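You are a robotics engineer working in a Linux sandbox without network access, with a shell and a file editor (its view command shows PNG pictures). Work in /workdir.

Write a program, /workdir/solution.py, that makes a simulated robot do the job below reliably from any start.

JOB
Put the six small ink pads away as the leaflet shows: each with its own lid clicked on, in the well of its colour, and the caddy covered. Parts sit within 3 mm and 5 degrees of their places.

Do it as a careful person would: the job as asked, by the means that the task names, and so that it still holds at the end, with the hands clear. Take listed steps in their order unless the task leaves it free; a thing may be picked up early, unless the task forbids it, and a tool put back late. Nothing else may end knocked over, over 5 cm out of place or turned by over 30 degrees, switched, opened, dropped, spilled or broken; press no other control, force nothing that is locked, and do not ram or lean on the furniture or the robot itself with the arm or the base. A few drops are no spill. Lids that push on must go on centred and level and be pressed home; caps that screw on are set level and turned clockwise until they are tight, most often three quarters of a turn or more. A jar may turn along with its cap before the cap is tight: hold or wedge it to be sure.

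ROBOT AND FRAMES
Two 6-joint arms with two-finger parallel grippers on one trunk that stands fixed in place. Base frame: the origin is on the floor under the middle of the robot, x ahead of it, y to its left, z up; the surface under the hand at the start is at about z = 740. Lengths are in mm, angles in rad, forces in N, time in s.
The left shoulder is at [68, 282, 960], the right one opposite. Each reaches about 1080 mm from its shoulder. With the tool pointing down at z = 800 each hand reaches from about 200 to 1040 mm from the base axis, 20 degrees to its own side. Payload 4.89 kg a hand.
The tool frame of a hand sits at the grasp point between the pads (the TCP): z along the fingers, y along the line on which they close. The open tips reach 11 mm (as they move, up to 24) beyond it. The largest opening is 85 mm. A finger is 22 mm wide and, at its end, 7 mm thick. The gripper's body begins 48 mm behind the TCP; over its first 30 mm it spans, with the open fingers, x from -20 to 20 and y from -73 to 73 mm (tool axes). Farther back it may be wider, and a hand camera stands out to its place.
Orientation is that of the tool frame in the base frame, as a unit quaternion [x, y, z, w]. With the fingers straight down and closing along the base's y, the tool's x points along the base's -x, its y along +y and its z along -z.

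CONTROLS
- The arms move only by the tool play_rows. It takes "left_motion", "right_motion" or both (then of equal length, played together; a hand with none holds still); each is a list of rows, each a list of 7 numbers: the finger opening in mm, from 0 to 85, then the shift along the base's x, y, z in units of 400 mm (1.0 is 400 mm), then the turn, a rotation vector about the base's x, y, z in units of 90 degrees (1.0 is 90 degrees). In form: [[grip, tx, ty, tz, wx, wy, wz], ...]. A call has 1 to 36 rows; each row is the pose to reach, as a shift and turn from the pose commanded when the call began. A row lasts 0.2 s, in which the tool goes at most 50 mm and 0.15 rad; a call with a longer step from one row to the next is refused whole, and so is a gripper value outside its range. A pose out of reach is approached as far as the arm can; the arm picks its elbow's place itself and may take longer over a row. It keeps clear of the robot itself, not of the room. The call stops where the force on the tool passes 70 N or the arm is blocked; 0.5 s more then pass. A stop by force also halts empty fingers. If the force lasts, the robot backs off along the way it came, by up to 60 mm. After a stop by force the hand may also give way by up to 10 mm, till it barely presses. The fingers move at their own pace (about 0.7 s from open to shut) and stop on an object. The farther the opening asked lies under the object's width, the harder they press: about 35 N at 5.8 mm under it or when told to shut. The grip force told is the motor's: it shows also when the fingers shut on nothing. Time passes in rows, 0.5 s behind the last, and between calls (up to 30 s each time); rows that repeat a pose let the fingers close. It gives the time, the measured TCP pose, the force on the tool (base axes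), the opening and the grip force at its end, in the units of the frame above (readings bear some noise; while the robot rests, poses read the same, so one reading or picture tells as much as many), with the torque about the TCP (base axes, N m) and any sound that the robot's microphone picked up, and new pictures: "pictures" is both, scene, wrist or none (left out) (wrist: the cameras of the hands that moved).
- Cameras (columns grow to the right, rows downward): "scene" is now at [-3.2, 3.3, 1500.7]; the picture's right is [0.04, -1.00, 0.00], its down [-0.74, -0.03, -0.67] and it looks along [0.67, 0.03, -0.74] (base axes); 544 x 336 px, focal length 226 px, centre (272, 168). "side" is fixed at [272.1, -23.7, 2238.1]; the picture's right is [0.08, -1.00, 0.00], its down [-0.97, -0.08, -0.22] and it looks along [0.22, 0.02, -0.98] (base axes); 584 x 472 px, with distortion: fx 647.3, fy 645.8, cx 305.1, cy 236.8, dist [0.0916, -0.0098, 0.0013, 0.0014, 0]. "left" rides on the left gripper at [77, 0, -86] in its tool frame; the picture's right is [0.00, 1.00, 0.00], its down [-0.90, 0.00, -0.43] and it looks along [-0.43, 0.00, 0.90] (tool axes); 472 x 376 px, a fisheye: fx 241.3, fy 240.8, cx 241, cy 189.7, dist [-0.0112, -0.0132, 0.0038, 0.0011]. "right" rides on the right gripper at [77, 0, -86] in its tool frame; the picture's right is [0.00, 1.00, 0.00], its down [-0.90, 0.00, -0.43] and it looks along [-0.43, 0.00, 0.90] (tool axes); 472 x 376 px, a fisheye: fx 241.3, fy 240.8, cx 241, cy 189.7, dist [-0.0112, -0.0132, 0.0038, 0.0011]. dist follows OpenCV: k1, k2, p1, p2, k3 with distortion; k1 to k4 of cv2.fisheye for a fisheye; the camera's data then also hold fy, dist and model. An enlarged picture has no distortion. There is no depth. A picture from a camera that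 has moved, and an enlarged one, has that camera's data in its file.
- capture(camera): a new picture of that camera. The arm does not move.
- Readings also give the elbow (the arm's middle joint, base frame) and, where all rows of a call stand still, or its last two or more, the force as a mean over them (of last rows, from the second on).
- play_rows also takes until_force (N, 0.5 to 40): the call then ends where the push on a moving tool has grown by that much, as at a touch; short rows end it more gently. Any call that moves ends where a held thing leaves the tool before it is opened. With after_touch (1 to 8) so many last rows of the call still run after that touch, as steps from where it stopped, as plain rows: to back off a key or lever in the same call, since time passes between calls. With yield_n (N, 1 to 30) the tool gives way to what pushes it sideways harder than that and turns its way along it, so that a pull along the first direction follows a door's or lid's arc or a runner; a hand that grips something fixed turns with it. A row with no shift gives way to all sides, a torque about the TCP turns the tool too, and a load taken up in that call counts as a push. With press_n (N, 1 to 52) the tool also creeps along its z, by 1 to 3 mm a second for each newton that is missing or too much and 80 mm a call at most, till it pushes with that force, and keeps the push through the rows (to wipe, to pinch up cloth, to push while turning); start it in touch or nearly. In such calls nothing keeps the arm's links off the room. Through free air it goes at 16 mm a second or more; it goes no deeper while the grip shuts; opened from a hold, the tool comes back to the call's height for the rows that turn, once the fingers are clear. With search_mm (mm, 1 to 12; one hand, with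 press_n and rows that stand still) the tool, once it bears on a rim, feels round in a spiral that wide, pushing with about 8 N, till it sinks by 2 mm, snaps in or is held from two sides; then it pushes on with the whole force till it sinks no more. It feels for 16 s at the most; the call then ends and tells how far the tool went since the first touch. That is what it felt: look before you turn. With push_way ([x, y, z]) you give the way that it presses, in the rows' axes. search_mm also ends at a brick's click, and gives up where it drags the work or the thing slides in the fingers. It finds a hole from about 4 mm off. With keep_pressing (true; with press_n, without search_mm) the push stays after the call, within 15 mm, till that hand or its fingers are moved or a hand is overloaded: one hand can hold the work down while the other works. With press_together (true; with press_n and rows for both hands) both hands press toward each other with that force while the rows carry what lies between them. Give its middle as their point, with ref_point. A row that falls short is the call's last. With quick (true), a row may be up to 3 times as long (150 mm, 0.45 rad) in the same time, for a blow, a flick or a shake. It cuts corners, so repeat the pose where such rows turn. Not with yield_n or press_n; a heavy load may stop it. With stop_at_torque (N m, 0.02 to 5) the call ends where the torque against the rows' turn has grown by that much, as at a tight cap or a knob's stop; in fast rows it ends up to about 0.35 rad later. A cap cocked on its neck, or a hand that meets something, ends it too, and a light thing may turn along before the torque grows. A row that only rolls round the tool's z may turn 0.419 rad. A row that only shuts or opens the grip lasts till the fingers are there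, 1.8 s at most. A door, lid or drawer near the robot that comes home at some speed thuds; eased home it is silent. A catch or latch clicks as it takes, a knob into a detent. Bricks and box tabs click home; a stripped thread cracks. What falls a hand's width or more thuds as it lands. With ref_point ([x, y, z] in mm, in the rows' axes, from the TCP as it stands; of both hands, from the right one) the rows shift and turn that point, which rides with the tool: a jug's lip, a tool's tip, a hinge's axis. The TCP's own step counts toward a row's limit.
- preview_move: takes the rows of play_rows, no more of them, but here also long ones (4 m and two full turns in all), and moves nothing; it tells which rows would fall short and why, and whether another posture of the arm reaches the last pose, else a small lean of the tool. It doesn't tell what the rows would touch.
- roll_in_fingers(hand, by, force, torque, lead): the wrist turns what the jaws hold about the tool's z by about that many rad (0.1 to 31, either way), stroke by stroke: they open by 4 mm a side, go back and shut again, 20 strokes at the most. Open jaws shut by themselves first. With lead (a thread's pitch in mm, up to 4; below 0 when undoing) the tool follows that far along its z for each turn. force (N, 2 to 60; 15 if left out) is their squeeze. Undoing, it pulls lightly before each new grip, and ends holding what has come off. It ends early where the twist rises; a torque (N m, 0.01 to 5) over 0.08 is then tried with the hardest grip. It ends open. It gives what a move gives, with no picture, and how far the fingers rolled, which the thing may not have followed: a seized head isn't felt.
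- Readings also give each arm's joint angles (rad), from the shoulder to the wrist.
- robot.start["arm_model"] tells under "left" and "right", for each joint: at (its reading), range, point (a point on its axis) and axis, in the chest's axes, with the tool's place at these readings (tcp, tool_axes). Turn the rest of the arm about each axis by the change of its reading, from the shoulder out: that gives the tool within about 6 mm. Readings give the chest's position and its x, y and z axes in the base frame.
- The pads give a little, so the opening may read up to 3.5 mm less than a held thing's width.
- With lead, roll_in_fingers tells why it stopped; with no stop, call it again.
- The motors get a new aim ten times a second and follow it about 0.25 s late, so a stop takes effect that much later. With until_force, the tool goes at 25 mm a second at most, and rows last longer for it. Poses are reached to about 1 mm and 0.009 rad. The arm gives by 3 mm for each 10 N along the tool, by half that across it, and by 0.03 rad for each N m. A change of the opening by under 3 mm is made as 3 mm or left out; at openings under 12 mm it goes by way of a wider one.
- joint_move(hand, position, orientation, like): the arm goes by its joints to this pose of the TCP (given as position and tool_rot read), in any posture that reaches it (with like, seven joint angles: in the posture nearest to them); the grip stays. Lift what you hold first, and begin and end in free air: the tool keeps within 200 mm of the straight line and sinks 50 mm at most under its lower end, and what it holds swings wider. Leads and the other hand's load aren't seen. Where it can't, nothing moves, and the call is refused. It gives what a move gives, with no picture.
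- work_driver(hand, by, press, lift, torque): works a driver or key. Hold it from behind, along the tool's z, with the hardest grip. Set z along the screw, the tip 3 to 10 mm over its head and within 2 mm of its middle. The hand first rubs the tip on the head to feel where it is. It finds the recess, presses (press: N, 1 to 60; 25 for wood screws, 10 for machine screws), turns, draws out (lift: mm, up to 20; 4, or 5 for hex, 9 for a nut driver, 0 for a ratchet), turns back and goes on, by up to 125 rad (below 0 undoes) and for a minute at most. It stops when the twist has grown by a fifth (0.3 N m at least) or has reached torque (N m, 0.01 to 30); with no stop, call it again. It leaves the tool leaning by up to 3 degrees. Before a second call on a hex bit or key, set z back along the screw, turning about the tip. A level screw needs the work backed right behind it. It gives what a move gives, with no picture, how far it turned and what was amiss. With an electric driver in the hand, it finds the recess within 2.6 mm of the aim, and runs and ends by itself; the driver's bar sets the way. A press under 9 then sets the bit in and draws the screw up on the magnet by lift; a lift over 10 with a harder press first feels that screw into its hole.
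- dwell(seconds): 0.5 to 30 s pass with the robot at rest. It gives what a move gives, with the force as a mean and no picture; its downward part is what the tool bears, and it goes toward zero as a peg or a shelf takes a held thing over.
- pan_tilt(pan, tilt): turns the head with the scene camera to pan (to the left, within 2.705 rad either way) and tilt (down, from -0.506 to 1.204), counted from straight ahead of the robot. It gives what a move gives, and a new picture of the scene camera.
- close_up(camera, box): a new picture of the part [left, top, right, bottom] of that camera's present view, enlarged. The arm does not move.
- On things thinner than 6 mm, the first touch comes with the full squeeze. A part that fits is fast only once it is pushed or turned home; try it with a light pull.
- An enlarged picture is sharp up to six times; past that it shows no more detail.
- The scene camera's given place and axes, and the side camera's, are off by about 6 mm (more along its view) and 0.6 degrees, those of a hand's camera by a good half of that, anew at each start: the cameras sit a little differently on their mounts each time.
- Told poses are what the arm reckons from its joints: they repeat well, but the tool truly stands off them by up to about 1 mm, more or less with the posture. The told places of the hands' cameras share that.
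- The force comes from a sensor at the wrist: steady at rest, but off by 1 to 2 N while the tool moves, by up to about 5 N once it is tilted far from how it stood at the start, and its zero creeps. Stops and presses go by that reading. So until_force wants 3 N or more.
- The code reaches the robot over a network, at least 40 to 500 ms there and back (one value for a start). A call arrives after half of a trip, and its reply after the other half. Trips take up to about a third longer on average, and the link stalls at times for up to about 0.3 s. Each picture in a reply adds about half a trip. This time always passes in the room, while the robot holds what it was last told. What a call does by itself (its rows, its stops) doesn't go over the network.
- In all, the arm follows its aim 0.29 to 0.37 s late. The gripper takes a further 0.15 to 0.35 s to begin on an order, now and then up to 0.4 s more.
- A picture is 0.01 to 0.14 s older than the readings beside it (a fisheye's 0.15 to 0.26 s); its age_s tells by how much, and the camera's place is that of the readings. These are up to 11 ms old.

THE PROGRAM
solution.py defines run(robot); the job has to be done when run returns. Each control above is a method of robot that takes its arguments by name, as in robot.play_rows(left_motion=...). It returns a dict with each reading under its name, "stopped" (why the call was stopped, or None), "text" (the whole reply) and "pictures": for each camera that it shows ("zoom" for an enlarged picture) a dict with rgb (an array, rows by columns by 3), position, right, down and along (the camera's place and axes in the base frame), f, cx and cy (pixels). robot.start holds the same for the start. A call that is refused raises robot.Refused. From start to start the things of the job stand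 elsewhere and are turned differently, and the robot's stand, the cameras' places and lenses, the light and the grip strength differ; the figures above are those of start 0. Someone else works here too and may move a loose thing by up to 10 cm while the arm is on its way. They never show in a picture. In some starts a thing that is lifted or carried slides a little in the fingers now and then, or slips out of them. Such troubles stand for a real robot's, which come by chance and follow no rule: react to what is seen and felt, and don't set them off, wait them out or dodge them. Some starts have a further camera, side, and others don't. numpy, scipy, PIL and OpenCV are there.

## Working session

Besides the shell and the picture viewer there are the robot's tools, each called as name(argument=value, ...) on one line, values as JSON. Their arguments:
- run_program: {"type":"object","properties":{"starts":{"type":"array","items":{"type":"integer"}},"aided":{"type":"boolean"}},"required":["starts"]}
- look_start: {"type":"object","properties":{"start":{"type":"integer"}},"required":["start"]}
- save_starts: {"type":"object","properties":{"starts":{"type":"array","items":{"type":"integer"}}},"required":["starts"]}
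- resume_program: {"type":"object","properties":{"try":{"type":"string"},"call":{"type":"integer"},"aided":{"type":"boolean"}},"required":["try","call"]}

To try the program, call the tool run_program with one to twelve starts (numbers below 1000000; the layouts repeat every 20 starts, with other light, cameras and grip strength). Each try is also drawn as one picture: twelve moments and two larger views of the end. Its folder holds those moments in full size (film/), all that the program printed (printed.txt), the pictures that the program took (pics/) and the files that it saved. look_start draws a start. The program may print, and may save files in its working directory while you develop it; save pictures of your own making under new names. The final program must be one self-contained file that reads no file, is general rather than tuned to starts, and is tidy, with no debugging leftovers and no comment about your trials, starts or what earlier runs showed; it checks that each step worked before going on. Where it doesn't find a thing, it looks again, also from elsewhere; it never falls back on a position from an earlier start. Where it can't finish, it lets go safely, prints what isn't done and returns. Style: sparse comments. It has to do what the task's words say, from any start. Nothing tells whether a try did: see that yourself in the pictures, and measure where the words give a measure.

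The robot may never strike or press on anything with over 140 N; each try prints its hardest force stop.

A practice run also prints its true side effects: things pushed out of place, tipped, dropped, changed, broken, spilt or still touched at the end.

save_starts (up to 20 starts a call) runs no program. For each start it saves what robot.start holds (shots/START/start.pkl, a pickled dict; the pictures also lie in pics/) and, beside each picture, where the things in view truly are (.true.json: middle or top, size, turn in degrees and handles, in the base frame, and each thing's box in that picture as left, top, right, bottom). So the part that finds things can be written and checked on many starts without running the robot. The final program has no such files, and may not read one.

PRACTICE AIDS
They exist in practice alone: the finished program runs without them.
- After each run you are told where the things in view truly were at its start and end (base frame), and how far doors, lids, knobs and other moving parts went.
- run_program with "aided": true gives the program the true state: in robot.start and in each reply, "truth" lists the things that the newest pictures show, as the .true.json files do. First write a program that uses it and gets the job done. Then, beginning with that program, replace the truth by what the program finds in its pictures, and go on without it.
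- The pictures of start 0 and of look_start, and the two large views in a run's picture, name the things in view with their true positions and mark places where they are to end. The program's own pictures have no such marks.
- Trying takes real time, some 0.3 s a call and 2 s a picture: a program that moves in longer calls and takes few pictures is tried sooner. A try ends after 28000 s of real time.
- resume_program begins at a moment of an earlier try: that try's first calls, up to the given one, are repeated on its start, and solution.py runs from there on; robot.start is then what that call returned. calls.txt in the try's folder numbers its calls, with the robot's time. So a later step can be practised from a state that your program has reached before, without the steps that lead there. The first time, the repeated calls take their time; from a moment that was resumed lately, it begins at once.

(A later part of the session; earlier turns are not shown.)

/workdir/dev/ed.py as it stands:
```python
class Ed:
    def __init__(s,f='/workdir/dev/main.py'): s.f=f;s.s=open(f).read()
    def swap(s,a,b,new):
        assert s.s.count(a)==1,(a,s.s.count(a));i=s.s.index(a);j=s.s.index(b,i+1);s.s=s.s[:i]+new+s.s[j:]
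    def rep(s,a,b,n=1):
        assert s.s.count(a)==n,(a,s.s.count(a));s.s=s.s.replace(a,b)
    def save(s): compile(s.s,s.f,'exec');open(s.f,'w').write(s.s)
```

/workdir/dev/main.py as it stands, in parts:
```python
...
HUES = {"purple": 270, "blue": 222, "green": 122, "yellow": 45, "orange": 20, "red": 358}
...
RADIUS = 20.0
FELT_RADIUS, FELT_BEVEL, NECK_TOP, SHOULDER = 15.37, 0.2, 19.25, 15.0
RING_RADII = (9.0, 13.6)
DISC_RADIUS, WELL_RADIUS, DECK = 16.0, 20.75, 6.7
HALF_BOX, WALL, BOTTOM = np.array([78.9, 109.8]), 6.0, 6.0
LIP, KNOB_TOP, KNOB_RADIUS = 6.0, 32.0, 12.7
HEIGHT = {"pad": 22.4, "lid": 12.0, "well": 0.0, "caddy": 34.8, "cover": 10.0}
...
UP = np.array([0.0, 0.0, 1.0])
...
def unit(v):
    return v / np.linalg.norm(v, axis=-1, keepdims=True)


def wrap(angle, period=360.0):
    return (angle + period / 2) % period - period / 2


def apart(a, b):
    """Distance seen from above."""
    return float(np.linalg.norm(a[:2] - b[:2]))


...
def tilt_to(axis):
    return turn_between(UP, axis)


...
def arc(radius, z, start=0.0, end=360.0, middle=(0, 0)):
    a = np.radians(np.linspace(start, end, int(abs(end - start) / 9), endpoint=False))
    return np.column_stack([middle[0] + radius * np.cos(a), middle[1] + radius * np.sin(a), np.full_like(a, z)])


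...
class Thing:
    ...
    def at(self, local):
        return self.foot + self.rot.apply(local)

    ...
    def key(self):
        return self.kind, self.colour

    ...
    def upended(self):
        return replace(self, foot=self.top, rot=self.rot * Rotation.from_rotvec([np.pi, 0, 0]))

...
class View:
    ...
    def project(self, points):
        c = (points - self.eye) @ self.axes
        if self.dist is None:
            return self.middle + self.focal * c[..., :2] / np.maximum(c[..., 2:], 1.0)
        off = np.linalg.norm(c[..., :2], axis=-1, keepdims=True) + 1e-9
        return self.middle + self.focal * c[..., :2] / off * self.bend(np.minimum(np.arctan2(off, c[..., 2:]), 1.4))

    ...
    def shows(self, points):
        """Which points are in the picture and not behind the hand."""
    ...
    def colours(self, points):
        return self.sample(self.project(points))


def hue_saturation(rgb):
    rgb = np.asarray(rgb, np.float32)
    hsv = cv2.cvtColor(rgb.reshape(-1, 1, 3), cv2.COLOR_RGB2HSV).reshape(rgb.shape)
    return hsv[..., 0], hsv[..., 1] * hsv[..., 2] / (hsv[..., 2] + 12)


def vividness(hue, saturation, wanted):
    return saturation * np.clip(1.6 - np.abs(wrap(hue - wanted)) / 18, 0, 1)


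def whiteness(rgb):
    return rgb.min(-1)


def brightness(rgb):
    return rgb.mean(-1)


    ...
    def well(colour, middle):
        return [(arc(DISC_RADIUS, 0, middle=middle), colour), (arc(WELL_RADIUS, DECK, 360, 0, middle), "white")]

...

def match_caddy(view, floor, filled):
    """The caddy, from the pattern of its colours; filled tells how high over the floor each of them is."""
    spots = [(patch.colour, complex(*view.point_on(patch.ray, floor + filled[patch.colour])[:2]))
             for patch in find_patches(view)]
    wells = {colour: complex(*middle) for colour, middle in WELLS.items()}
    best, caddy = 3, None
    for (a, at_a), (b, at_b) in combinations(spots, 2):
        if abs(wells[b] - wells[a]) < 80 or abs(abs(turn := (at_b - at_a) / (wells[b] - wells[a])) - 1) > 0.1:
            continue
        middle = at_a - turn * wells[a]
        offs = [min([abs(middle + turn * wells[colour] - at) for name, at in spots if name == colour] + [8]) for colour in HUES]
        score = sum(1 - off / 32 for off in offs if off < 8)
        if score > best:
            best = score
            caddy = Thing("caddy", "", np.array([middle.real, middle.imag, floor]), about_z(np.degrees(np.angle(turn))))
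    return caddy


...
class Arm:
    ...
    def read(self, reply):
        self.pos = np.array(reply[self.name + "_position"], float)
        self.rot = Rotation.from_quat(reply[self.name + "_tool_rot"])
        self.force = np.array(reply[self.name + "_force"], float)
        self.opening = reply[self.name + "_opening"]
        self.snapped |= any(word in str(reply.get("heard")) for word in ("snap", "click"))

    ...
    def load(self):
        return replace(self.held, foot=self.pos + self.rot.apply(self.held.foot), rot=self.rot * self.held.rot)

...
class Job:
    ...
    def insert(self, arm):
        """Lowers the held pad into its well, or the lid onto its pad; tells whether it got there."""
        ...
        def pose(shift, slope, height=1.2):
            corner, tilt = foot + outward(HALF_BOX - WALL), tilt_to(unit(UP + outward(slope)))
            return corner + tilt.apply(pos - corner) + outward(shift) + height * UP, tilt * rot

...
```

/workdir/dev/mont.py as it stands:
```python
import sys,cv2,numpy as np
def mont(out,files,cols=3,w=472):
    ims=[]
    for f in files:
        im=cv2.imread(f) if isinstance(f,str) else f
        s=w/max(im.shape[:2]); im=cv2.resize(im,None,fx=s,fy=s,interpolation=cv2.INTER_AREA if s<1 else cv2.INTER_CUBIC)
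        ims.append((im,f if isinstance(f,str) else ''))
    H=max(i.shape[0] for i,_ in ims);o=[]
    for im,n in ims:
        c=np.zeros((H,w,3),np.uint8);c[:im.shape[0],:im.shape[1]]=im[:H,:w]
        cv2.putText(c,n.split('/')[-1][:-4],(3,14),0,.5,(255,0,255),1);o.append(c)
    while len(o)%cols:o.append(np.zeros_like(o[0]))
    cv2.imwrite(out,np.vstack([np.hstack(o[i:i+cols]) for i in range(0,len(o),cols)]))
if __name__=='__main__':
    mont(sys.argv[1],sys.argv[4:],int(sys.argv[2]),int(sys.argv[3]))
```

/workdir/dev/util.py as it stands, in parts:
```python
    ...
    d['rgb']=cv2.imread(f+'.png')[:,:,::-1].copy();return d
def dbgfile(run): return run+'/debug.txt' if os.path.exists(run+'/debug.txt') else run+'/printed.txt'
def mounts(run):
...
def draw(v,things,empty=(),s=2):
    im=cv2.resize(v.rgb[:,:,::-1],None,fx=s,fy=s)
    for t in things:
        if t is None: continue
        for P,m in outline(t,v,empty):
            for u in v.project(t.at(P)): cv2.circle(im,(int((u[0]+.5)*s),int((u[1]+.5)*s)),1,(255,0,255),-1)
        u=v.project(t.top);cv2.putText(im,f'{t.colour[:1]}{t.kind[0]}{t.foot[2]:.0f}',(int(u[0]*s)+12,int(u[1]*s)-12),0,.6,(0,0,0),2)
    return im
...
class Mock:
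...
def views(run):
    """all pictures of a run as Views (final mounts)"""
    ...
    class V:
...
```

View /tmp/a.png

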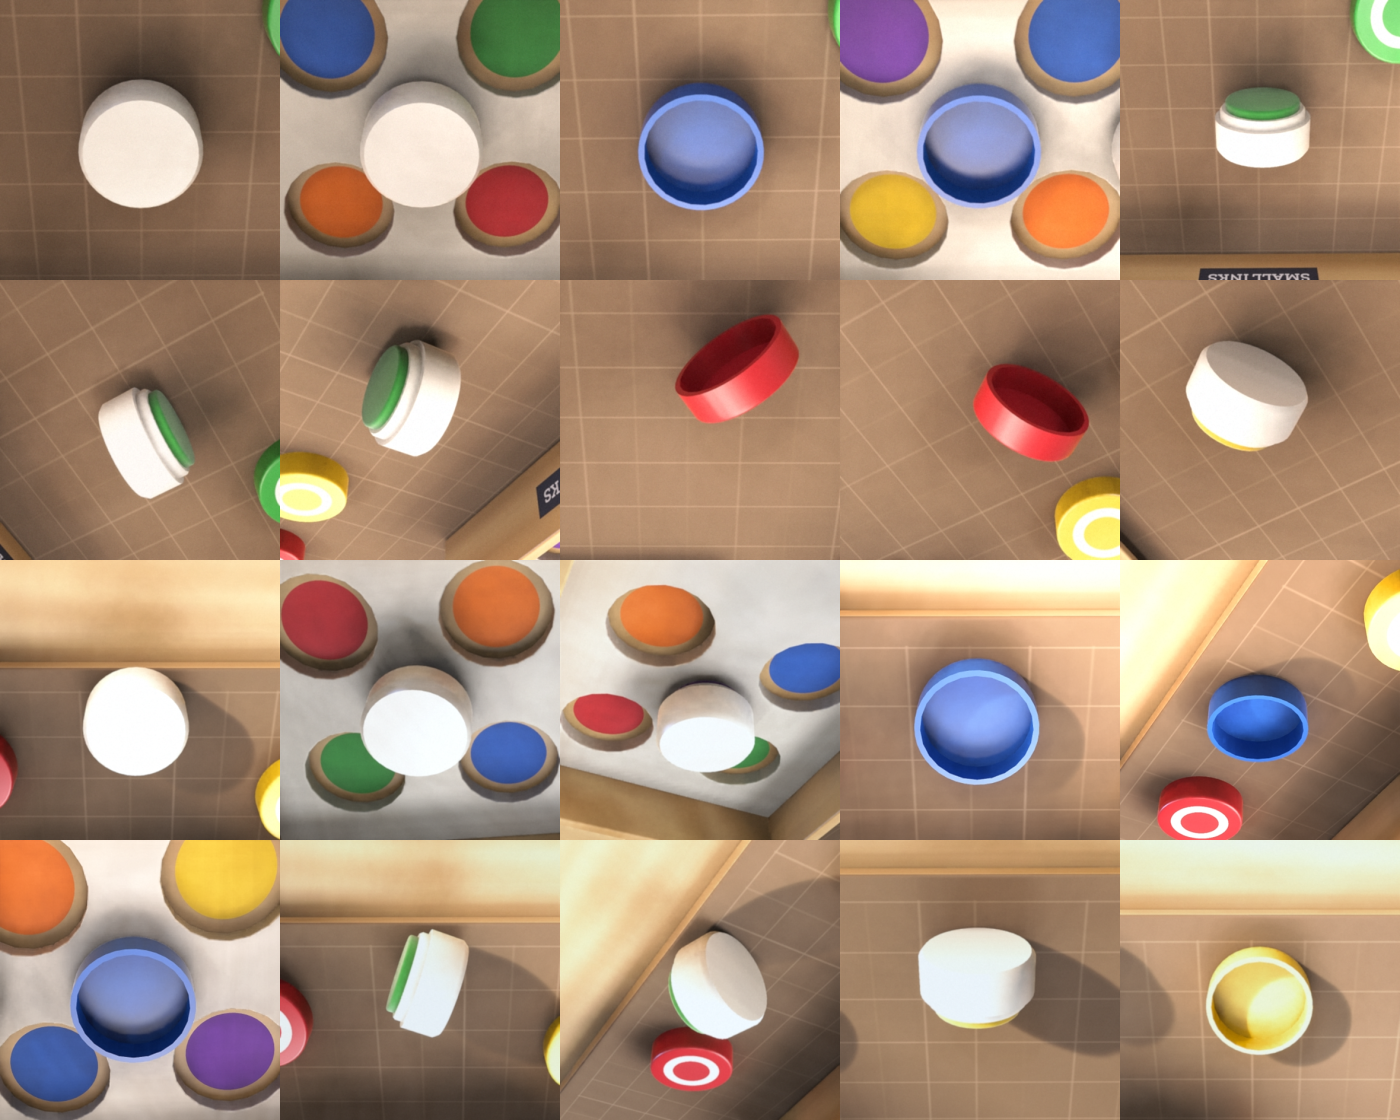

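```bash
cd /workdir && cat > /tmp/e.py <<'E'
import sys; sys.path.insert(0,'dev')
from ed import Ed
e=Ed()
e.rep('''RING_RADII = (9.0, 13.6)
''','''RING_RADII = (9.0, 13.6)
RIMS = {"pad": ((RADIUS, 0.5), (RADIUS, SHOULDER), (FELT_RADIUS, 22.4)), "lid": ((RADIUS, 0.0), (RADIUS, 11.5))}
''')
e.rep('''def match_caddy(view, floor, filled):''','''def is_its_colour(key, rgb):
    hue, saturation = hue_saturation(rgb)
    vivid = np.clip(vividness(hue, saturation, HUES[key[1]]) / 0.3, 0, 1)
    return vivid if key[0] == "lid" else np.clip(3.5 - saturation / 0.1, 0, 1) * (brightness(rgb) > 90)


def silhouette_match(view, key, poses, blur):
    """How well a pad or lid shows in each of these poses, which are rows of its middle and its axis."""
    middle, axis = poses[:, None, :3], unit(poses[:, None, 3:])
    ray, distance = unit(middle - view.eye), np.linalg.norm(middle - view.eye, axis=-1, keepdims=True)
    across, circle = unit(np.cross(ray, [1, 0, 0])), arc(1, 0)
    out = unit(across * circle[:, :1] + np.cross(ray, across) * circle[:, 1:2] - ray * RADIUS / distance)
    along = (out * axis).sum(-1, keepdims=True)
    radii, heights = np.transpose(RIMS[key[0]])
    rim = (radii * np.sqrt(1 - along ** 2) + heights * along).argmax(-1)[..., None]
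    edge = radii[rim] * unit(out - along * axis) + (heights[rim] - HEIGHT[key[0]] / 2) * axis
    inside, outside = (np.log(view.colours(middle + edge + way * blur * out) + 20) for way in (-1, 1))
    contrast = np.linalg.norm(inside - outside, axis=-1)
    return (contrast / (contrast + 0.1) * is_its_colour(key, view.colours(middle + 0.7 * edge))).mean(1)


def scan(view, key, z, known):
    """The pose, away from the known places, in which a pad or lid that may lie any way up shows best, and how well."""
    offsets = np.arange(-240, 241, 4.0)
    places = np.array([(view.eye[0] + dx, view.eye[1] + dy, z) for dx, dy in product(offsets, offsets)])
    places = places[view.shows(places) & (is_its_colour(key, view.colours(places)) > 0.5)]
    for point in known:
        places = places[np.linalg.norm(np.cross(point - view.eye, unit(places - view.eye)), axis=1) > 20]
    axes = np.vstack([-UP, arc(1, -1)[::5], arc(1, 0)[:20:4]])
    poses = np.array([(*place, *axis) for place in places for axis in axes]).reshape(-1, 6)
    if not len(poses):
        return None, 0.0
    match = silhouette_match(view, key, poses, 3.0)
    return poses[match.argmax()], match.max()


def home_in(views, key, pose):
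    """Narrows a cloud of poses down to the one that suits all views; gives the thing and how well it shows in the worst."""
    random, ray = np.random.default_rng(0), unit(pose[:3] - views[0].eye)
    poses = np.column_stack([pose[:3] + random.normal(size=(6000, 3)) * 2 + random.normal(size=(6000, 1)) * 12 * ray,
                             unit(random.normal(size=(6000, 3)))])
    for blur in np.geomspace(3.0, 0.6, 12):
        matches = np.array([silhouette_match(view, key, poses, blur) for view in views])
        order = np.argsort(-matches.sum(0))[:30]
        best, match = poses[order[0]], matches[:, order[0]].min()
        poses = np.repeat(poses[order], 25, axis=0) + random.normal(size=(750, 6)) * blur * np.repeat([0.4, 0.04], 3)
    axis = unit(best[3:])
    view = max(views, key=lambda view: abs(unit(view.eye - best[:3]) @ axis))
    axis *= np.sign((view.eye - best[:3]) @ axis)
    thing = Thing(*key, best[:3] - axis * HEIGHT[key[0]] / 2, tilt_to(axis))
    return thing if shows_top(view, thing) else thing.upended(), match


def shows_top(view, thing):
    dot, ring, beyond = (view.colours(thing.at(arc(radius, HEIGHT[thing.kind]))) for radius in (6, 11.3, 16.5))
    if thing.kind == "lid":
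        return np.mean(whiteness(ring) > np.maximum(whiteness(dot), whiteness(beyond)) + 5) > 0.5
    return vividness(*hue_saturation(dot), HUES[thing.colour]).mean() > 0.3


def match_caddy(view, floor, filled):''')
e.save()
E
python /tmp/e.py && cat > dev/evflip.py <<'P'
import sys,time; sys.path.insert(0,'/workdir/dev')
from util import *
from multiprocessing import Pool
jobs=[]
for R in sorted(sum((glob.glob(a) for a in sys.argv[1:]),[])):
    S=re.findall(r'\[(\d+)\]SHOT (\w+) (\w+) (\w+) (\[.*?\]) (\[.*?\])',open(R+'/debug.txt').read())
    for i in range(0,len(S),3): jobs.append((R,[int(s[0]) for s in S[i:i+3]],*S[i][1:]))
def f(j):
    R,ns,label,kind,colour,foot,axis=j;V=views(R);key=kind,colour
    axis=unit(np.array(eval(axis)));mid=np.array(eval(foot))+axis*HEIGHT[kind]/2
    known=[np.array(eval('['+re.sub(r'(\d|\.) +',r'\1,',p.strip())+']'))+[0,0,10] for k,p in re.findall(r'sighted (\w+ \w+) \[(.*?)\]',open(R+'/debug.txt').read()) if k.endswith(kind) and not k.startswith(colour)]
    known=[k for k in known if apart(k,mid)>35]
    t=time.time();sc=[scan(V[n-1],key,764,known) for n in ns];t1=time.time()-t
    s=' '.join(f'{m:.2f}/{np.linalg.norm(np.cross(mid-V[n-1].eye,unit(p[:3]-V[n-1].eye))):.0f}' for (p,m),n in zip(sc,ns))
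    t=time.time();th,m=home_in([V[n] for n in ns],key,sc[0][0])
    return f'{R[9:]} {label} {colour} {kind}: scan {s} ({t1/3:.1f}s) | {m:.2f} off {(th.foot+th.axis*HEIGHT[kind]/2-mid).round(1)} ang {np.degrees(np.arccos(th.axis@axis)):.0f} ({time.time()-t:.1f}s)'
with Pool(4) as p:
    for l in p.map(f,jobs): print(l)
P
nproc; python dev/evflip.py 'runs/021*'
```

```text
2
start18 flipped purple pad: scan 0.92/3 0.89/3 0.91/3 (3.7s) | 0.86 off [0.5 0.4 0.4] ang 1 (1.8s)
start18 deck purple pad: scan 0.87/172 0.82/56 0.80/7 (3.7s) | 0.00 off [-138.1  126.2   -9.4] ang 57 (2.0s)
start18 flipped blue lid: scan 0.89/3 0.89/4 0.89/4 (0.1s) | 0.88 off [3.1 0.6 0.2] ang 1 (2.3s)
start18 deck blue lid: scan 0.88/2 0.91/1 0.94/2 (0.1s) | 0.75 off [ 3.  -1.2 -2.1] ang 6 (2.4s)
start18 side green pad: scan 0.91/4 0.83/137 0.91/4 (3.5s) | 0.58 off [0.9 0.5 0.5] ang 1 (1.9s)
start18 side yellow pad: scan 0.91/4 0.90/2 0.86/5 (3.1s) | 0.81 off [ 0.1 -1.9  0.6] ang 1 (1.8s)
start18 flipped yellow lid: scan 0.88/2 0.84/110 0.84/1 (3.5s) | 0.82 off [0.5 1.1 1.4] ang 1 (1.1s)
start51 flipped purple pad: scan 0.91/3 0.92/2 0.89/1 (1.0s) | 0.86 off [-1.4  0.5 -0.9] ang 2 (1.8s)
start51 deck purple pad: scan 0.82/1 0.86/4 0.81/36 (1.8s) | 0.76 off [-2.6 -2.6  2.7] ang 62 (1.8s)
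start51 flipped blue lid: scan 0.87/1 0.88/2 0.88/3 (0.1s) | 0.83 off [ 0.3  0.7 -1. ] ang 1 (1.8s)
start51 deck blue lid: scan 0.83/6 0.93/1 0.94/1 (0.1s) | 0.69 off [ 0.1 -0.5 -3.7] ang 103 (1.5s)
start51 side green pad: scan 0.80/85 0.85/4 0.78/87 (1.0s) | 0.00 off [ 94.  -32.1  29.1] ang 51 (2.0s)
start51 side red lid: scan 0.90/19 0.88/13 0.83/21 (0.1s) | 0.78 off [-8.7 15.5 -9.9] ang 1 (1.5s)
start51 side yellow pad: scan 0.88/9 0.89/8 0.85/201 (1.7s) | 0.66 off [ 4.1 -6.1 -0.2] ang 3 (0.8s)
start51 flipped yellow lid: scan 0.87/15 0.88/20 0.87/80 (3.0s) | 0.84 off [ 26.1   3.7 -13.3] ang 91 (0.8s)
```

```bash
cd /workdir && cat > /tmp/e.py <<'E'
import sys; sys.path.insert(0,'dev')
from ed import Ed
e=Ed()
e.swap('''    inside, outside = (np.log(view.colours(middle + edge''','''def scan(''','''    inside, outside, before, behind = (np.log(view.colours(middle + edge + blur * way) + 20)
                                       for way in (-out, out, np.cross(out, ray), np.cross(ray, out)))
    contrast = np.linalg.norm(inside - outside, axis=-1)
    clearness = contrast / (contrast + 2 * np.linalg.norm(before - behind, axis=-1) + 0.04)
    own = np.minimum(is_its_colour(key, view.colours(middle + 0.4 * edge)),
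                     is_its_colour(key, view.colours(middle + 0.8 * edge)))
    return (clearness * own).mean(1)


''')
e.rep('''across, circle = unit(np.cross(ray, [1, 0, 0])), arc(1, 0)''','''across, circle = unit(np.cross(ray, [1, 0, 0])), arc(1, 0)[::2]''')
e.save()
E
python /tmp/e.py && python dev/evflip.py 'runs/021*'
```

```text
start18 flipped purple pad: scan 0.81/0 0.79/3 0.72/0 (4.0s) | 0.75 off [0.9 0.6 0.2] ang 1 (1.5s)
start18 deck purple pad: scan 0.65/2 0.61/4 0.56/1 (2.9s) | 0.69 off [ 0.2 -0.   0.3] ang 3 (1.4s)
start18 flipped blue lid: scan 0.76/3 0.76/4 0.74/2 (0.1s) | 0.84 off [ 3.   0.4 -0.3] ang 1 (2.1s)
start18 deck blue lid: scan 0.74/2 0.69/3 0.81/1 (0.1s) | 0.70 off [ 2.5 -0.2 -0.8] ang 4 (0.9s)
start18 side green pad: scan 0.65/4 0.60/135 0.73/4 (3.3s) | 0.52 off [ 3.3  6.1 -0.7] ang 17 (1.6s)
start18 side yellow pad: scan 0.78/4 0.68/2 0.62/2 (2.1s) | 0.69 off [ 0.1 -1.9  0.6] ang 1 (1.5s)
start18 flipped yellow lid: scan 0.73/2 0.54/5 0.70/1 (3.6s) | 0.37 off [ 4.2 -0.  -4.4] ang 63 (0.8s)
start51 flipped purple pad: scan 0.84/3 0.83/4 0.73/3 (0.9s) | 0.78 off [-1.   0.5 -1.1] ang 1 (1.0s)
start51 deck purple pad: scan 0.70/1 0.66/4 0.60/5 (1.7s) | 0.64 off [-1.  -0.3 -2. ] ang 5 (0.7s)
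start51 flipped blue lid: scan 0.73/1 0.74/2 0.72/3 (0.1s) | 0.81 off [ 0.2  0.7 -1.5] ang 1 (1.2s)
start51 deck blue lid: scan 0.57/3 0.85/1 0.86/1 (0.1s) | 0.50 off [ 0.1 -0.1 -1.3] ang 2 (1.5s)
start51 side green pad: scan 0.57/6 0.54/3 0.51/6 (0.9s) | 0.42 off [4.  2.8 1.1] ang 163 (1.9s)
start51 side red lid: scan 0.69/19 0.65/13 0.56/21 (0.1s) | 0.56 off [-8.9 14.9 -9.9] ang 1 (1.4s)
start51 side yellow pad: scan 0.79/9 0.70/8 0.60/201 (1.7s) | 0.39 off [ 4.1 -6.2 -0.1] ang 2 (0.7s)
start51 flipped yellow lid: scan 0.69/15 0.76/20 0.75/23 (2.6s) | 0.77 off [ 26.1   3.6 -14.3] ang 92 (0.7s)
```

```bash
cd /workdir && cat > /tmp/e.py <<'E'
import sys; sys.path.insert(0,'dev')
from ed import Ed
e=Ed()
e.swap('''def home_in(views, key, pose):''','''    axis = unit(best[3:])''','''def home_in(views, key, middle):
    """Lets poses of all slants near the middle compete in several views; gives the winner and how well it shows."""
    random, ray = np.random.default_rng(0), unit(middle - views[0].eye)
    axes = unit(np.vstack([UP, -UP, arc(1, 0)[::3], *(arc(1, z)[::4] for z in (-1.7, -0.6, 0.6, 1.7))]))
    poses = np.column_stack([np.tile(middle, (len(axes), 1)), axes])
    for blur in np.geomspace(4.0, 0.6, 18):
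        steps = random.normal(size=(len(poses), 2000 // len(poses), 6)) * blur * np.repeat([0.4, 0.03], 3)
        steps[..., :3] += random.normal(size=(*steps.shape[:2], 1)) * ray * blur ** 2 / 2
        tried = poses[:, None] + steps * random.random((*steps.shape[:2], 1))
        match = np.mean([silhouette_match(view, key, tried.reshape(-1, 6), blur) for view in views], 0).reshape(len(poses), -1)
        poses = tried[range(len(poses)), match.argmax(1)][np.argsort(-match.max(1))[:int(4 * blur ** 2 + 3)]]
    best, match = poses[0], match.max()
''')
e.rep('''    return poses[match.argmax()], match.max()''','''    return poses[match.argmax(), :3], match.max()''')
e.save()
E
python /tmp/e.py && python dev/evflip.py 'runs/021*'
```

```text
start18 flipped purple pad: scan 0.81/0 0.79/3 0.72/0 (3.6s) | 0.85 off [1.  0.7 0.2] ang 2 (3.6s)
start18 deck purple pad: scan 0.65/2 0.61/4 0.56/1 (3.1s) | 0.71 off [ 0.8  0.3 -0.9] ang 9 (3.5s)
start18 flipped blue lid: scan 0.76/3 0.76/4 0.74/2 (0.1s) | 0.86 off [ 3.1  0.5 -0.8] ang 0 (4.3s)
start18 deck blue lid: scan 0.74/2 0.69/3 0.81/1 (0.1s) | 0.76 off [ 2.5 -0.1 -1.3] ang 4 (4.0s)
start18 side green pad: scan 0.65/4 0.60/135 0.73/4 (3.4s) | 0.58 off [ 3.1  6.2 -0.5] ang 17 (3.9s)
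start18 side yellow pad: scan 0.78/4 0.68/2 0.62/2 (2.6s) | 0.75 off [ 0.1 -1.9  0.6] ang 2 (3.4s)
start18 flipped yellow lid: scan 0.73/2 0.54/5 0.70/1 (3.4s) | 0.45 off [1.3 0.4 0.3] ang 4 (3.1s)
start51 flipped purple pad: scan 0.84/3 0.83/4 0.73/3 (0.8s) | 0.85 off [-1.1  0.3 -0.7] ang 1 (3.2s)
start51 deck purple pad: scan 0.70/1 0.66/4 0.60/5 (1.8s) | 0.72 off [-1.6 -0.1  2.8] ang 8 (2.2s)
start51 flipped blue lid: scan 0.73/1 0.74/2 0.72/3 (0.1s) | 0.84 off [ 0.3  0.7 -0.9] ang 1 (4.0s)
start51 deck blue lid: scan 0.57/3 0.85/1 0.86/1 (0.1s) | 0.72 off [ 0.1 -0.2 -1.4] ang 2 (3.9s)
start51 side green pad: scan 0.57/6 0.54/3 0.51/6 (0.9s) | 0.53 off [4.7 2.  0.1] ang 17 (3.6s)
start51 side red lid: scan 0.69/19 0.65/13 0.56/21 (0.1s) | 0.73 off [ -8.4  15.2 -10. ] ang 1 (4.1s)
start51 side yellow pad: scan 0.79/9 0.70/8 0.60/201 (2.0s) | 0.65 off [ 4.  -6.3 -0. ] ang 2 (1.7s)
start51 flipped yellow lid: scan 0.69/15 0.76/20 0.75/23 (2.6s) | 0.81 off [ 25.7   3.4 -13.8] ang 89 (1.6s)
```

```bash
cd /workdir && cat > /tmp/e.py <<'E'
import sys; sys.path.insert(0,'dev')
from ed import Ed
e=Ed()
e.swap('''def is_its_colour(key, rgb):''','''def silhouette_match''','''def is_its_colour(key, rgb, at_top=False):
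    hue, saturation = hue_saturation(rgb)
    vivid = np.clip(vividness(hue, saturation, HUES[key[1]]) / 0.2, 0, 1)
    white = np.clip(3.5 - saturation / 0.1, 0, 1) * (brightness(rgb) > 90)
    return vivid if key[0] == "lid" else np.maximum(white, vivid * at_top)


''')
e.swap('''    own = np.minimum(is_its_colour''','''    return (clearness * own)''','''    own = np.min([is_its_colour(key, view.colours(middle + part * edge), along[..., 0] > 0.3) for part in (0.3, 0.75)], 0)
''')
e.save()
E
python /tmp/e.py && python dev/evflip.py 'runs/021*'; cat > dev/evneg.py <<'P'
import sys,time; sys.path.insert(0,'/workdir/dev')
from util import *
from multiprocessing import Pool
# negatives: wide mapping views with every true pad/lid masked
jobs=[]
for R in sys.argv[1:]:
    V=views(R);n=int(R.split('start')[1])%20
    T=[t for f in glob.glob(f'shots/{n}/pics/*.true.json') for t in (lambda j:j if isinstance(j,list) else j['things'])(json.load(open(f)))]
    wide=[i for i in range(11,36) if 'zoom' not in V.files[i] and V.log[i]['pos'][2]>900][:8:2]+[0]
    for k,i in enumerate(wide):
        for key in (('pad',list(HUES)[k]),('lid',('orange','yellow','green','blue','red')[k])):
            jobs.append((R,i,key,[np.array(t['middle']) for t in T if key[0] in t['name']]))
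def f(j):
    R,i,key,known=j;v=views(R)[i];p,m=scan(v,key,764,known)
    if p is None: return None,f'{R[5:]} {i} {key} none'
    th,m2=home_in([v],key,p);u=v.project(p).astype(int)
    im=draw(v,[],s=1);cv2.circle(im,tuple(u),24,(255,0,255),1);cv2.putText(im,f'{key[1]} {key[0]} {m:.2f} {m2:.2f}',(5,25),0,.9,(255,0,255),2)
    return (im if m>.45 else None),f'{m:.2f}/{m2:.2f}'
with Pool(2) as p: res=p.map(f,jobs)
print(' '.join(r[1][-9:] for r in res));ims=[r[0] for r in res if r[0] is not None]
if ims: mont('/tmp/a.png',ims[:16],4,350)
P
python dev/evneg.py runs/019_start18 runs/020_start37 runs/019_start11 runs/020_start34
```

```text
start18 flipped purple pad: scan 0.81/0 0.79/3 0.72/0 (2.9s) | 0.86 off [0.9 0.2 7.2] ang 1 (3.6s)
start18 deck purple pad: scan 0.65/2 0.63/4 0.59/1 (3.1s) | 0.71 off [ 0.8  0.2 -0.9] ang 7 (3.6s)
start18 flipped blue lid: scan 0.76/3 0.78/4 0.80/4 (0.1s) | 0.86 off [ 3.   0.6 -0.2] ang 0 (4.7s)
start18 deck blue lid: scan 0.75/2 0.71/5 0.81/1 (0.1s) | 0.79 off [ 2.6 -0.1 -1.2] ang 1 (4.7s)
start18 side green pad: scan 0.65/4 0.62/136 0.73/4 (3.2s) | 0.69 off [0.9 0.6 0.7] ang 2 (3.6s)
start18 side yellow pad: scan 0.78/4 0.68/2 0.62/2 (2.3s) | 0.75 off [ 0.  -1.9  0.7] ang 2 (3.4s)
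start18 flipped yellow lid: scan 0.73/2 0.72/2 0.71/1 (4.4s) | 0.44 off [-1.1 -2.1 -2.7] ang 97 (3.8s)
start51 flipped purple pad: scan 0.84/3 0.83/4 0.73/3 (0.9s) | 0.85 off [-1.   0.5 -1. ] ang 1 (3.3s)
start51 deck purple pad: scan 0.70/1 0.66/4 0.60/5 (1.6s) | 0.72 off [-0.9  0.  -2. ] ang 3 (2.3s)
start51 flipped blue lid: scan 0.73/1 0.75/3 0.77/3 (0.1s) | 0.84 off [ 0.3  0.8 -0.9] ang 1 (3.9s)
start51 deck blue lid: scan 0.73/3 0.85/1 0.86/1 (0.1s) | 0.80 off [ 0.1 -0.3 -1.4] ang 2 (4.0s)
start51 side green pad: scan 0.66/3 0.56/1 0.54/3 (1.0s) | 0.66 off [-0.7  2.6  0.7] ang 178 (3.7s)
start51 side red lid: scan 0.69/19 0.66/13 0.56/21 (0.1s) | 0.73 off [ -8.8  14.9 -10. ] ang 0 (4.1s)
start51 side yellow pad: scan 0.79/9 0.70/8 0.63/201 (1.5s) | 0.73 off [ 4.1 -6.3 -0.1] ang 2 (2.5s)
start51 flipped yellow lid: scan 0.69/15 0.76/20 0.75/23 (2.8s) | 0.84 off [ 26.1   3.7 -13.9] ang 91 (1.6s)Traceback (most recent call last):
  File "/workdir/dev/evneg.py", line 12, in <module>
    jobs.append((R,i,key,[np.array(t['middle']) for t in T if key[0] in t['name']]))
                                   ~^^^^^^^^^^
KeyError: 'middle'
```

View /tmp/a.png

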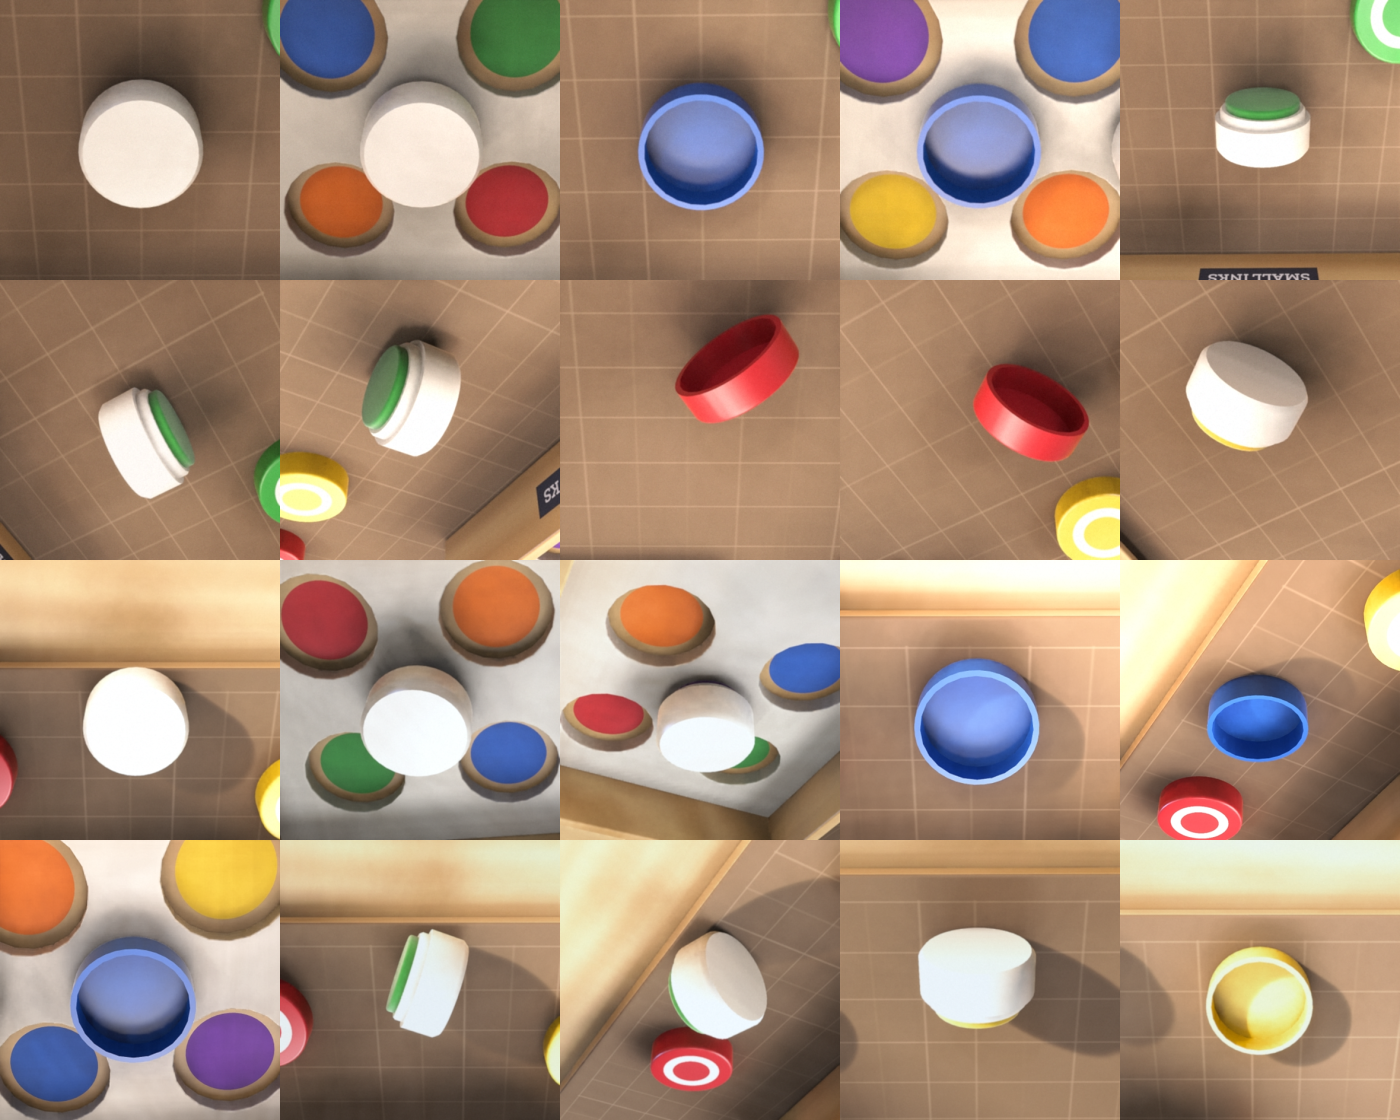

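```bash
cd /workdir && cat > /tmp/e.py <<'E'
import sys; sys.path.insert(0,'dev')
from ed import Ed
e=Ed()
e.rep('''RIMS = {"pad": ((RADIUS, 0.5), (RADIUS, SHOULDER), (FELT_RADIUS, 22.4)), "lid": ((RADIUS, 0.0), (RADIUS, 11.5))}
''','''WAIST = {"pad": 7.5, "lid": 6.0}  # the middle of the full-width part
RIMS = {"pad": ((RADIUS, -7.0), (RADIUS, 7.5), (FELT_RADIUS, 14.9)), "lid": ((RADIUS, -6.0), (RADIUS, 5.5))}
''')
e.rep('''(heights[rim] - HEIGHT[key[0]] / 2) * axis''','''heights[rim] * axis''')
e.swap('''    axis = unit(best[3:])''','''def shows_top''','''    middle, axis = best[:3], unit(best[3:])
    view = max(views, key=lambda view: abs(unit(view.eye - middle) @ axis))
    axis *= np.sign((view.eye - middle) @ axis)
    facing, averted = (Thing(*key, middle - way * WAIST[key[0]], tilt_to(way)) for way in (axis, -axis))
    return facing if shows_top(view, facing) else averted, match


''')
e.save()
E
python /tmp/e.py; sed -i "s/np.array(t\['middle'\])/np.array(t.get('middle') or t.get('position') or t.get('top'))/" dev/evneg.py; python - <<'P'
import sys; sys.path.insert(0,'dev')
from util import *
j=json.load(open('shots/0/pics/000_scene.true.json'));print(str(j)[:400])
V=views('runs/021_start18');key=('lid','yellow');p=np.array([[622,-66.5,754,0,0,-1.]])
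for n in (87,89,91):
    v=V[n];print([silhouette_match(v,key,p,b).round(2) for b in (3,1.5,.6)],hue_saturation(v.colours(p[0,:3]+arc(15,0)[::5])),v.colours(p[0,:3]+arc(15,0)[::10]).round())
mont('/tmp/a.png',[V[n].rgb[:,:,::-1].copy() for n in (87,89,91)],3,300)
P
```

```text
{'time_s': 0.0, 'things': [{'name': 'ink caddy', 'centre': [820.0, -50.0, 768.0], 'size': [220.0, 158.0, 41.0], 'yaw': -90.0, 'tilt': 0, 'foot_top_z': [748.0, 789.0], 'box': [266, 130, 315, 159]}, {'name': 'small ink pad', 'centre': [805.0, 342.0, 759.0], 'size': [40.0, 40.0, 23.0], 'yaw': -120.0, 'tilt': 0, 'foot_top_z': [748.0, 771.0], 'box': [205, 142, 214, 150]}, {'name': 'small ink pad', 'cen
[array([0.34], dtype=float32), array([0.34], dtype=float32), array([0.34], dtype=float32)] (array([47.36, 57.16, 65.91, 48.68, 47.65, 44.62, 40.12, 41.74], dtype=float32), array([0.69, 0.45, 0.3 , 0.48, 0.5 , 0.54, 0.54, 0.78], dtype=float32)) [[235. 199.  65.]
 [234. 242. 166.]
 [233. 207. 109.]
 [152. 122.  63.]]
[array([0.16], dtype=float32), array([0.18], dtype=float32), array([0.19], dtype=float32)] (array([51.82, 59.63, 63.94, 48.2 , 51.05, 56.64, 47.15, 41.79], dtype=float32), array([0.57, 0.39, 0.34, 0.66, 0.57, 0.2 , 0.29, 0.67], dtype=float32)) [[243. 223.  99.]
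 [246. 252. 162.]
 [245. 223.  98.]
 [233. 218. 162.]]
[array([0.61], dtype=float32), array([0.61], dtype=float32), array([0.65], dtype=float32)] (array([44.08, 55.76, 41.37, 42.27, 70.8 , 45.6 , 40.59, 40.89], dtype=float32), array([0.82, 0.46, 0.71, 0.81, 0.15, 0.84, 0.93, 0.93], dtype=float32)) [[215. 165.  29.]
 [150. 115.  35.]
 [236. 243. 204.]
 [162. 109.   0.]]
```

View /tmp/a.png

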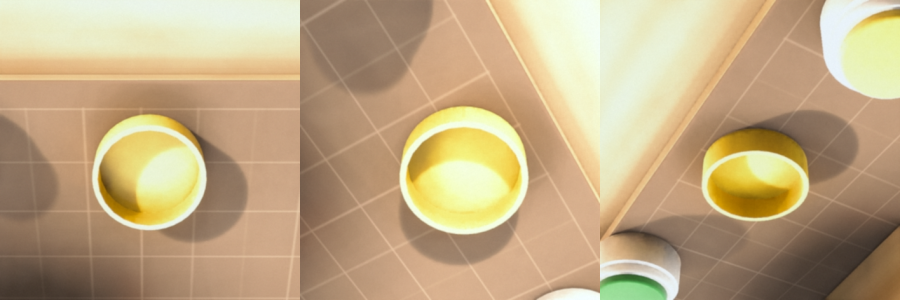

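```bash
cd /workdir && cat > /tmp/e.py <<'E'
import sys; sys.path.insert(0,'dev')
from ed import Ed
e=Ed()
e.rep('''    vivid = np.clip(vividness(hue, saturation, HUES[key[1]]) / 0.2, 0, 1)
''','''    vivid = np.clip(saturation / 0.2, 0, 1) * np.clip(2.5 - np.abs(wrap(hue - HUES[key[1]])) / 15, 0, 1)
''')
e.rep('''for part in (0.3, 0.75)], 0)''','''for part in (0.3, 0.8)], 0)''')
e.save()
E
python /tmp/e.py; sed -i "s/np.array(t.get('middle') or t.get('position') or t.get('top'))/np.array(t['centre'])/" dev/evneg.py; sed -i 's/axis\*HEIGHT\[kind\]\/2/axis*WAIST[kind]/g; s/Pool(4)/Pool(2)/' dev/evflip.py; python dev/evflip.py 'runs/021*' | cut -c6-; python dev/evneg.py runs/019_start18 runs/020_start37 runs/019_start11 runs/020_start34
```

```text
18 flipped purple pad: scan 0.81/2 0.80/3 0.72/1 (1.7s) | 0.85 off [1.  0.4 0.1] ang 2 (1.8s)
18 deck purple pad: scan 0.65/0 0.60/9 0.58/8 (1.4s) | 0.71 off [ 1.2  0.5 -1.2] ang 8 (1.7s)
18 flipped blue lid: scan 0.76/3 0.78/4 0.78/4 (0.0s) | 0.86 off [ 3.1  0.6 -0.6] ang 0 (1.9s)
18 deck blue lid: scan 0.75/2 0.71/5 0.81/1 (0.1s) | 0.79 off [ 2.6 -0.1 -1.6] ang 4 (2.0s)
18 side green pad: scan 0.66/4 0.62/137 0.72/2 (1.6s) | 0.77 off [0.8 0.6 0.6] ang 1 (1.8s)
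18 side yellow pad: scan 0.77/4 0.69/6 0.61/2 (1.2s) | 0.74 off [ 0.1 -2.1  0.8] ang 3 (1.8s)
18 flipped yellow lid: scan 0.73/2 0.74/2 0.71/1 (2.2s) | 0.66 off [0.4 0.9 1.7] ang 2 (1.6s)
51 flipped purple pad: scan 0.78/2 0.84/2 0.71/3 (0.4s) | 0.86 off [-1.1  0.3 -0.7] ang 1 (1.7s)
51 deck purple pad: scan 0.71/2 0.67/3 0.59/6 (0.8s) | 0.72 off [-1.1  0.1 -4.6] ang 8 (1.7s)
51 flipped blue lid: scan 0.73/1 0.74/2 0.76/1 (0.0s) | 0.84 off [ 0.3  0.9 -0.8] ang 1 (1.7s)
51 deck blue lid: scan 0.73/3 0.85/1 0.86/1 (0.1s) | 0.81 off [ 0.1 -0.1 -1.2] ang 2 (1.6s)
51 side green pad: scan 0.65/3 0.58/3 0.57/3 (0.4s) | 0.68 off [-0.6  2.4  0.9] ang 178 (1.7s)
51 side red lid: scan 0.69/19 0.66/13 0.56/21 (1.1s) | 0.73 off [ -8.4  15.2 -10. ] ang 1 (1.7s)
51 side yellow pad: scan 0.68/10 0.68/9 0.61/202 (1.0s) | 0.73 off [ 4.1 -6.4 -0.2] ang 2 (1.7s)
51 flipped yellow lid: scan 0.69/15 0.76/20 0.75/23 (2.4s) | 0.84 off [ 26.2   3.5 -14. ] ang 90 (1.5s)
0.78/0.80 0.77/0.77 0.52/0.57 0.53/0.42 0.62/0.76 0.32/0.35 0.57/0.57 0.12/0.19 0.45/0.46 0.49/0.57 0.52/0.39 0.76/0.72 0.50/0.49 0.56/0.42 0.43/0.42 0.33/0.39 0.48/0.42 0.14/0.15 0.42/0.38 0.62/0.65 0.44/0.41 0.70/0.74 0.51/0.47 0.50/0.42 0.43/0.48 0.36/0.40 0.59/0.68 ue') none 0.47/0.47 0.52/0.55 0.48/0.40 0.79/0.70 0.48/0.45 0.50/0.43 0.51/0.66 0.40/0.40 0.48/0.41 0.07/0.09 0.62/0.62 0.45/0.58
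```

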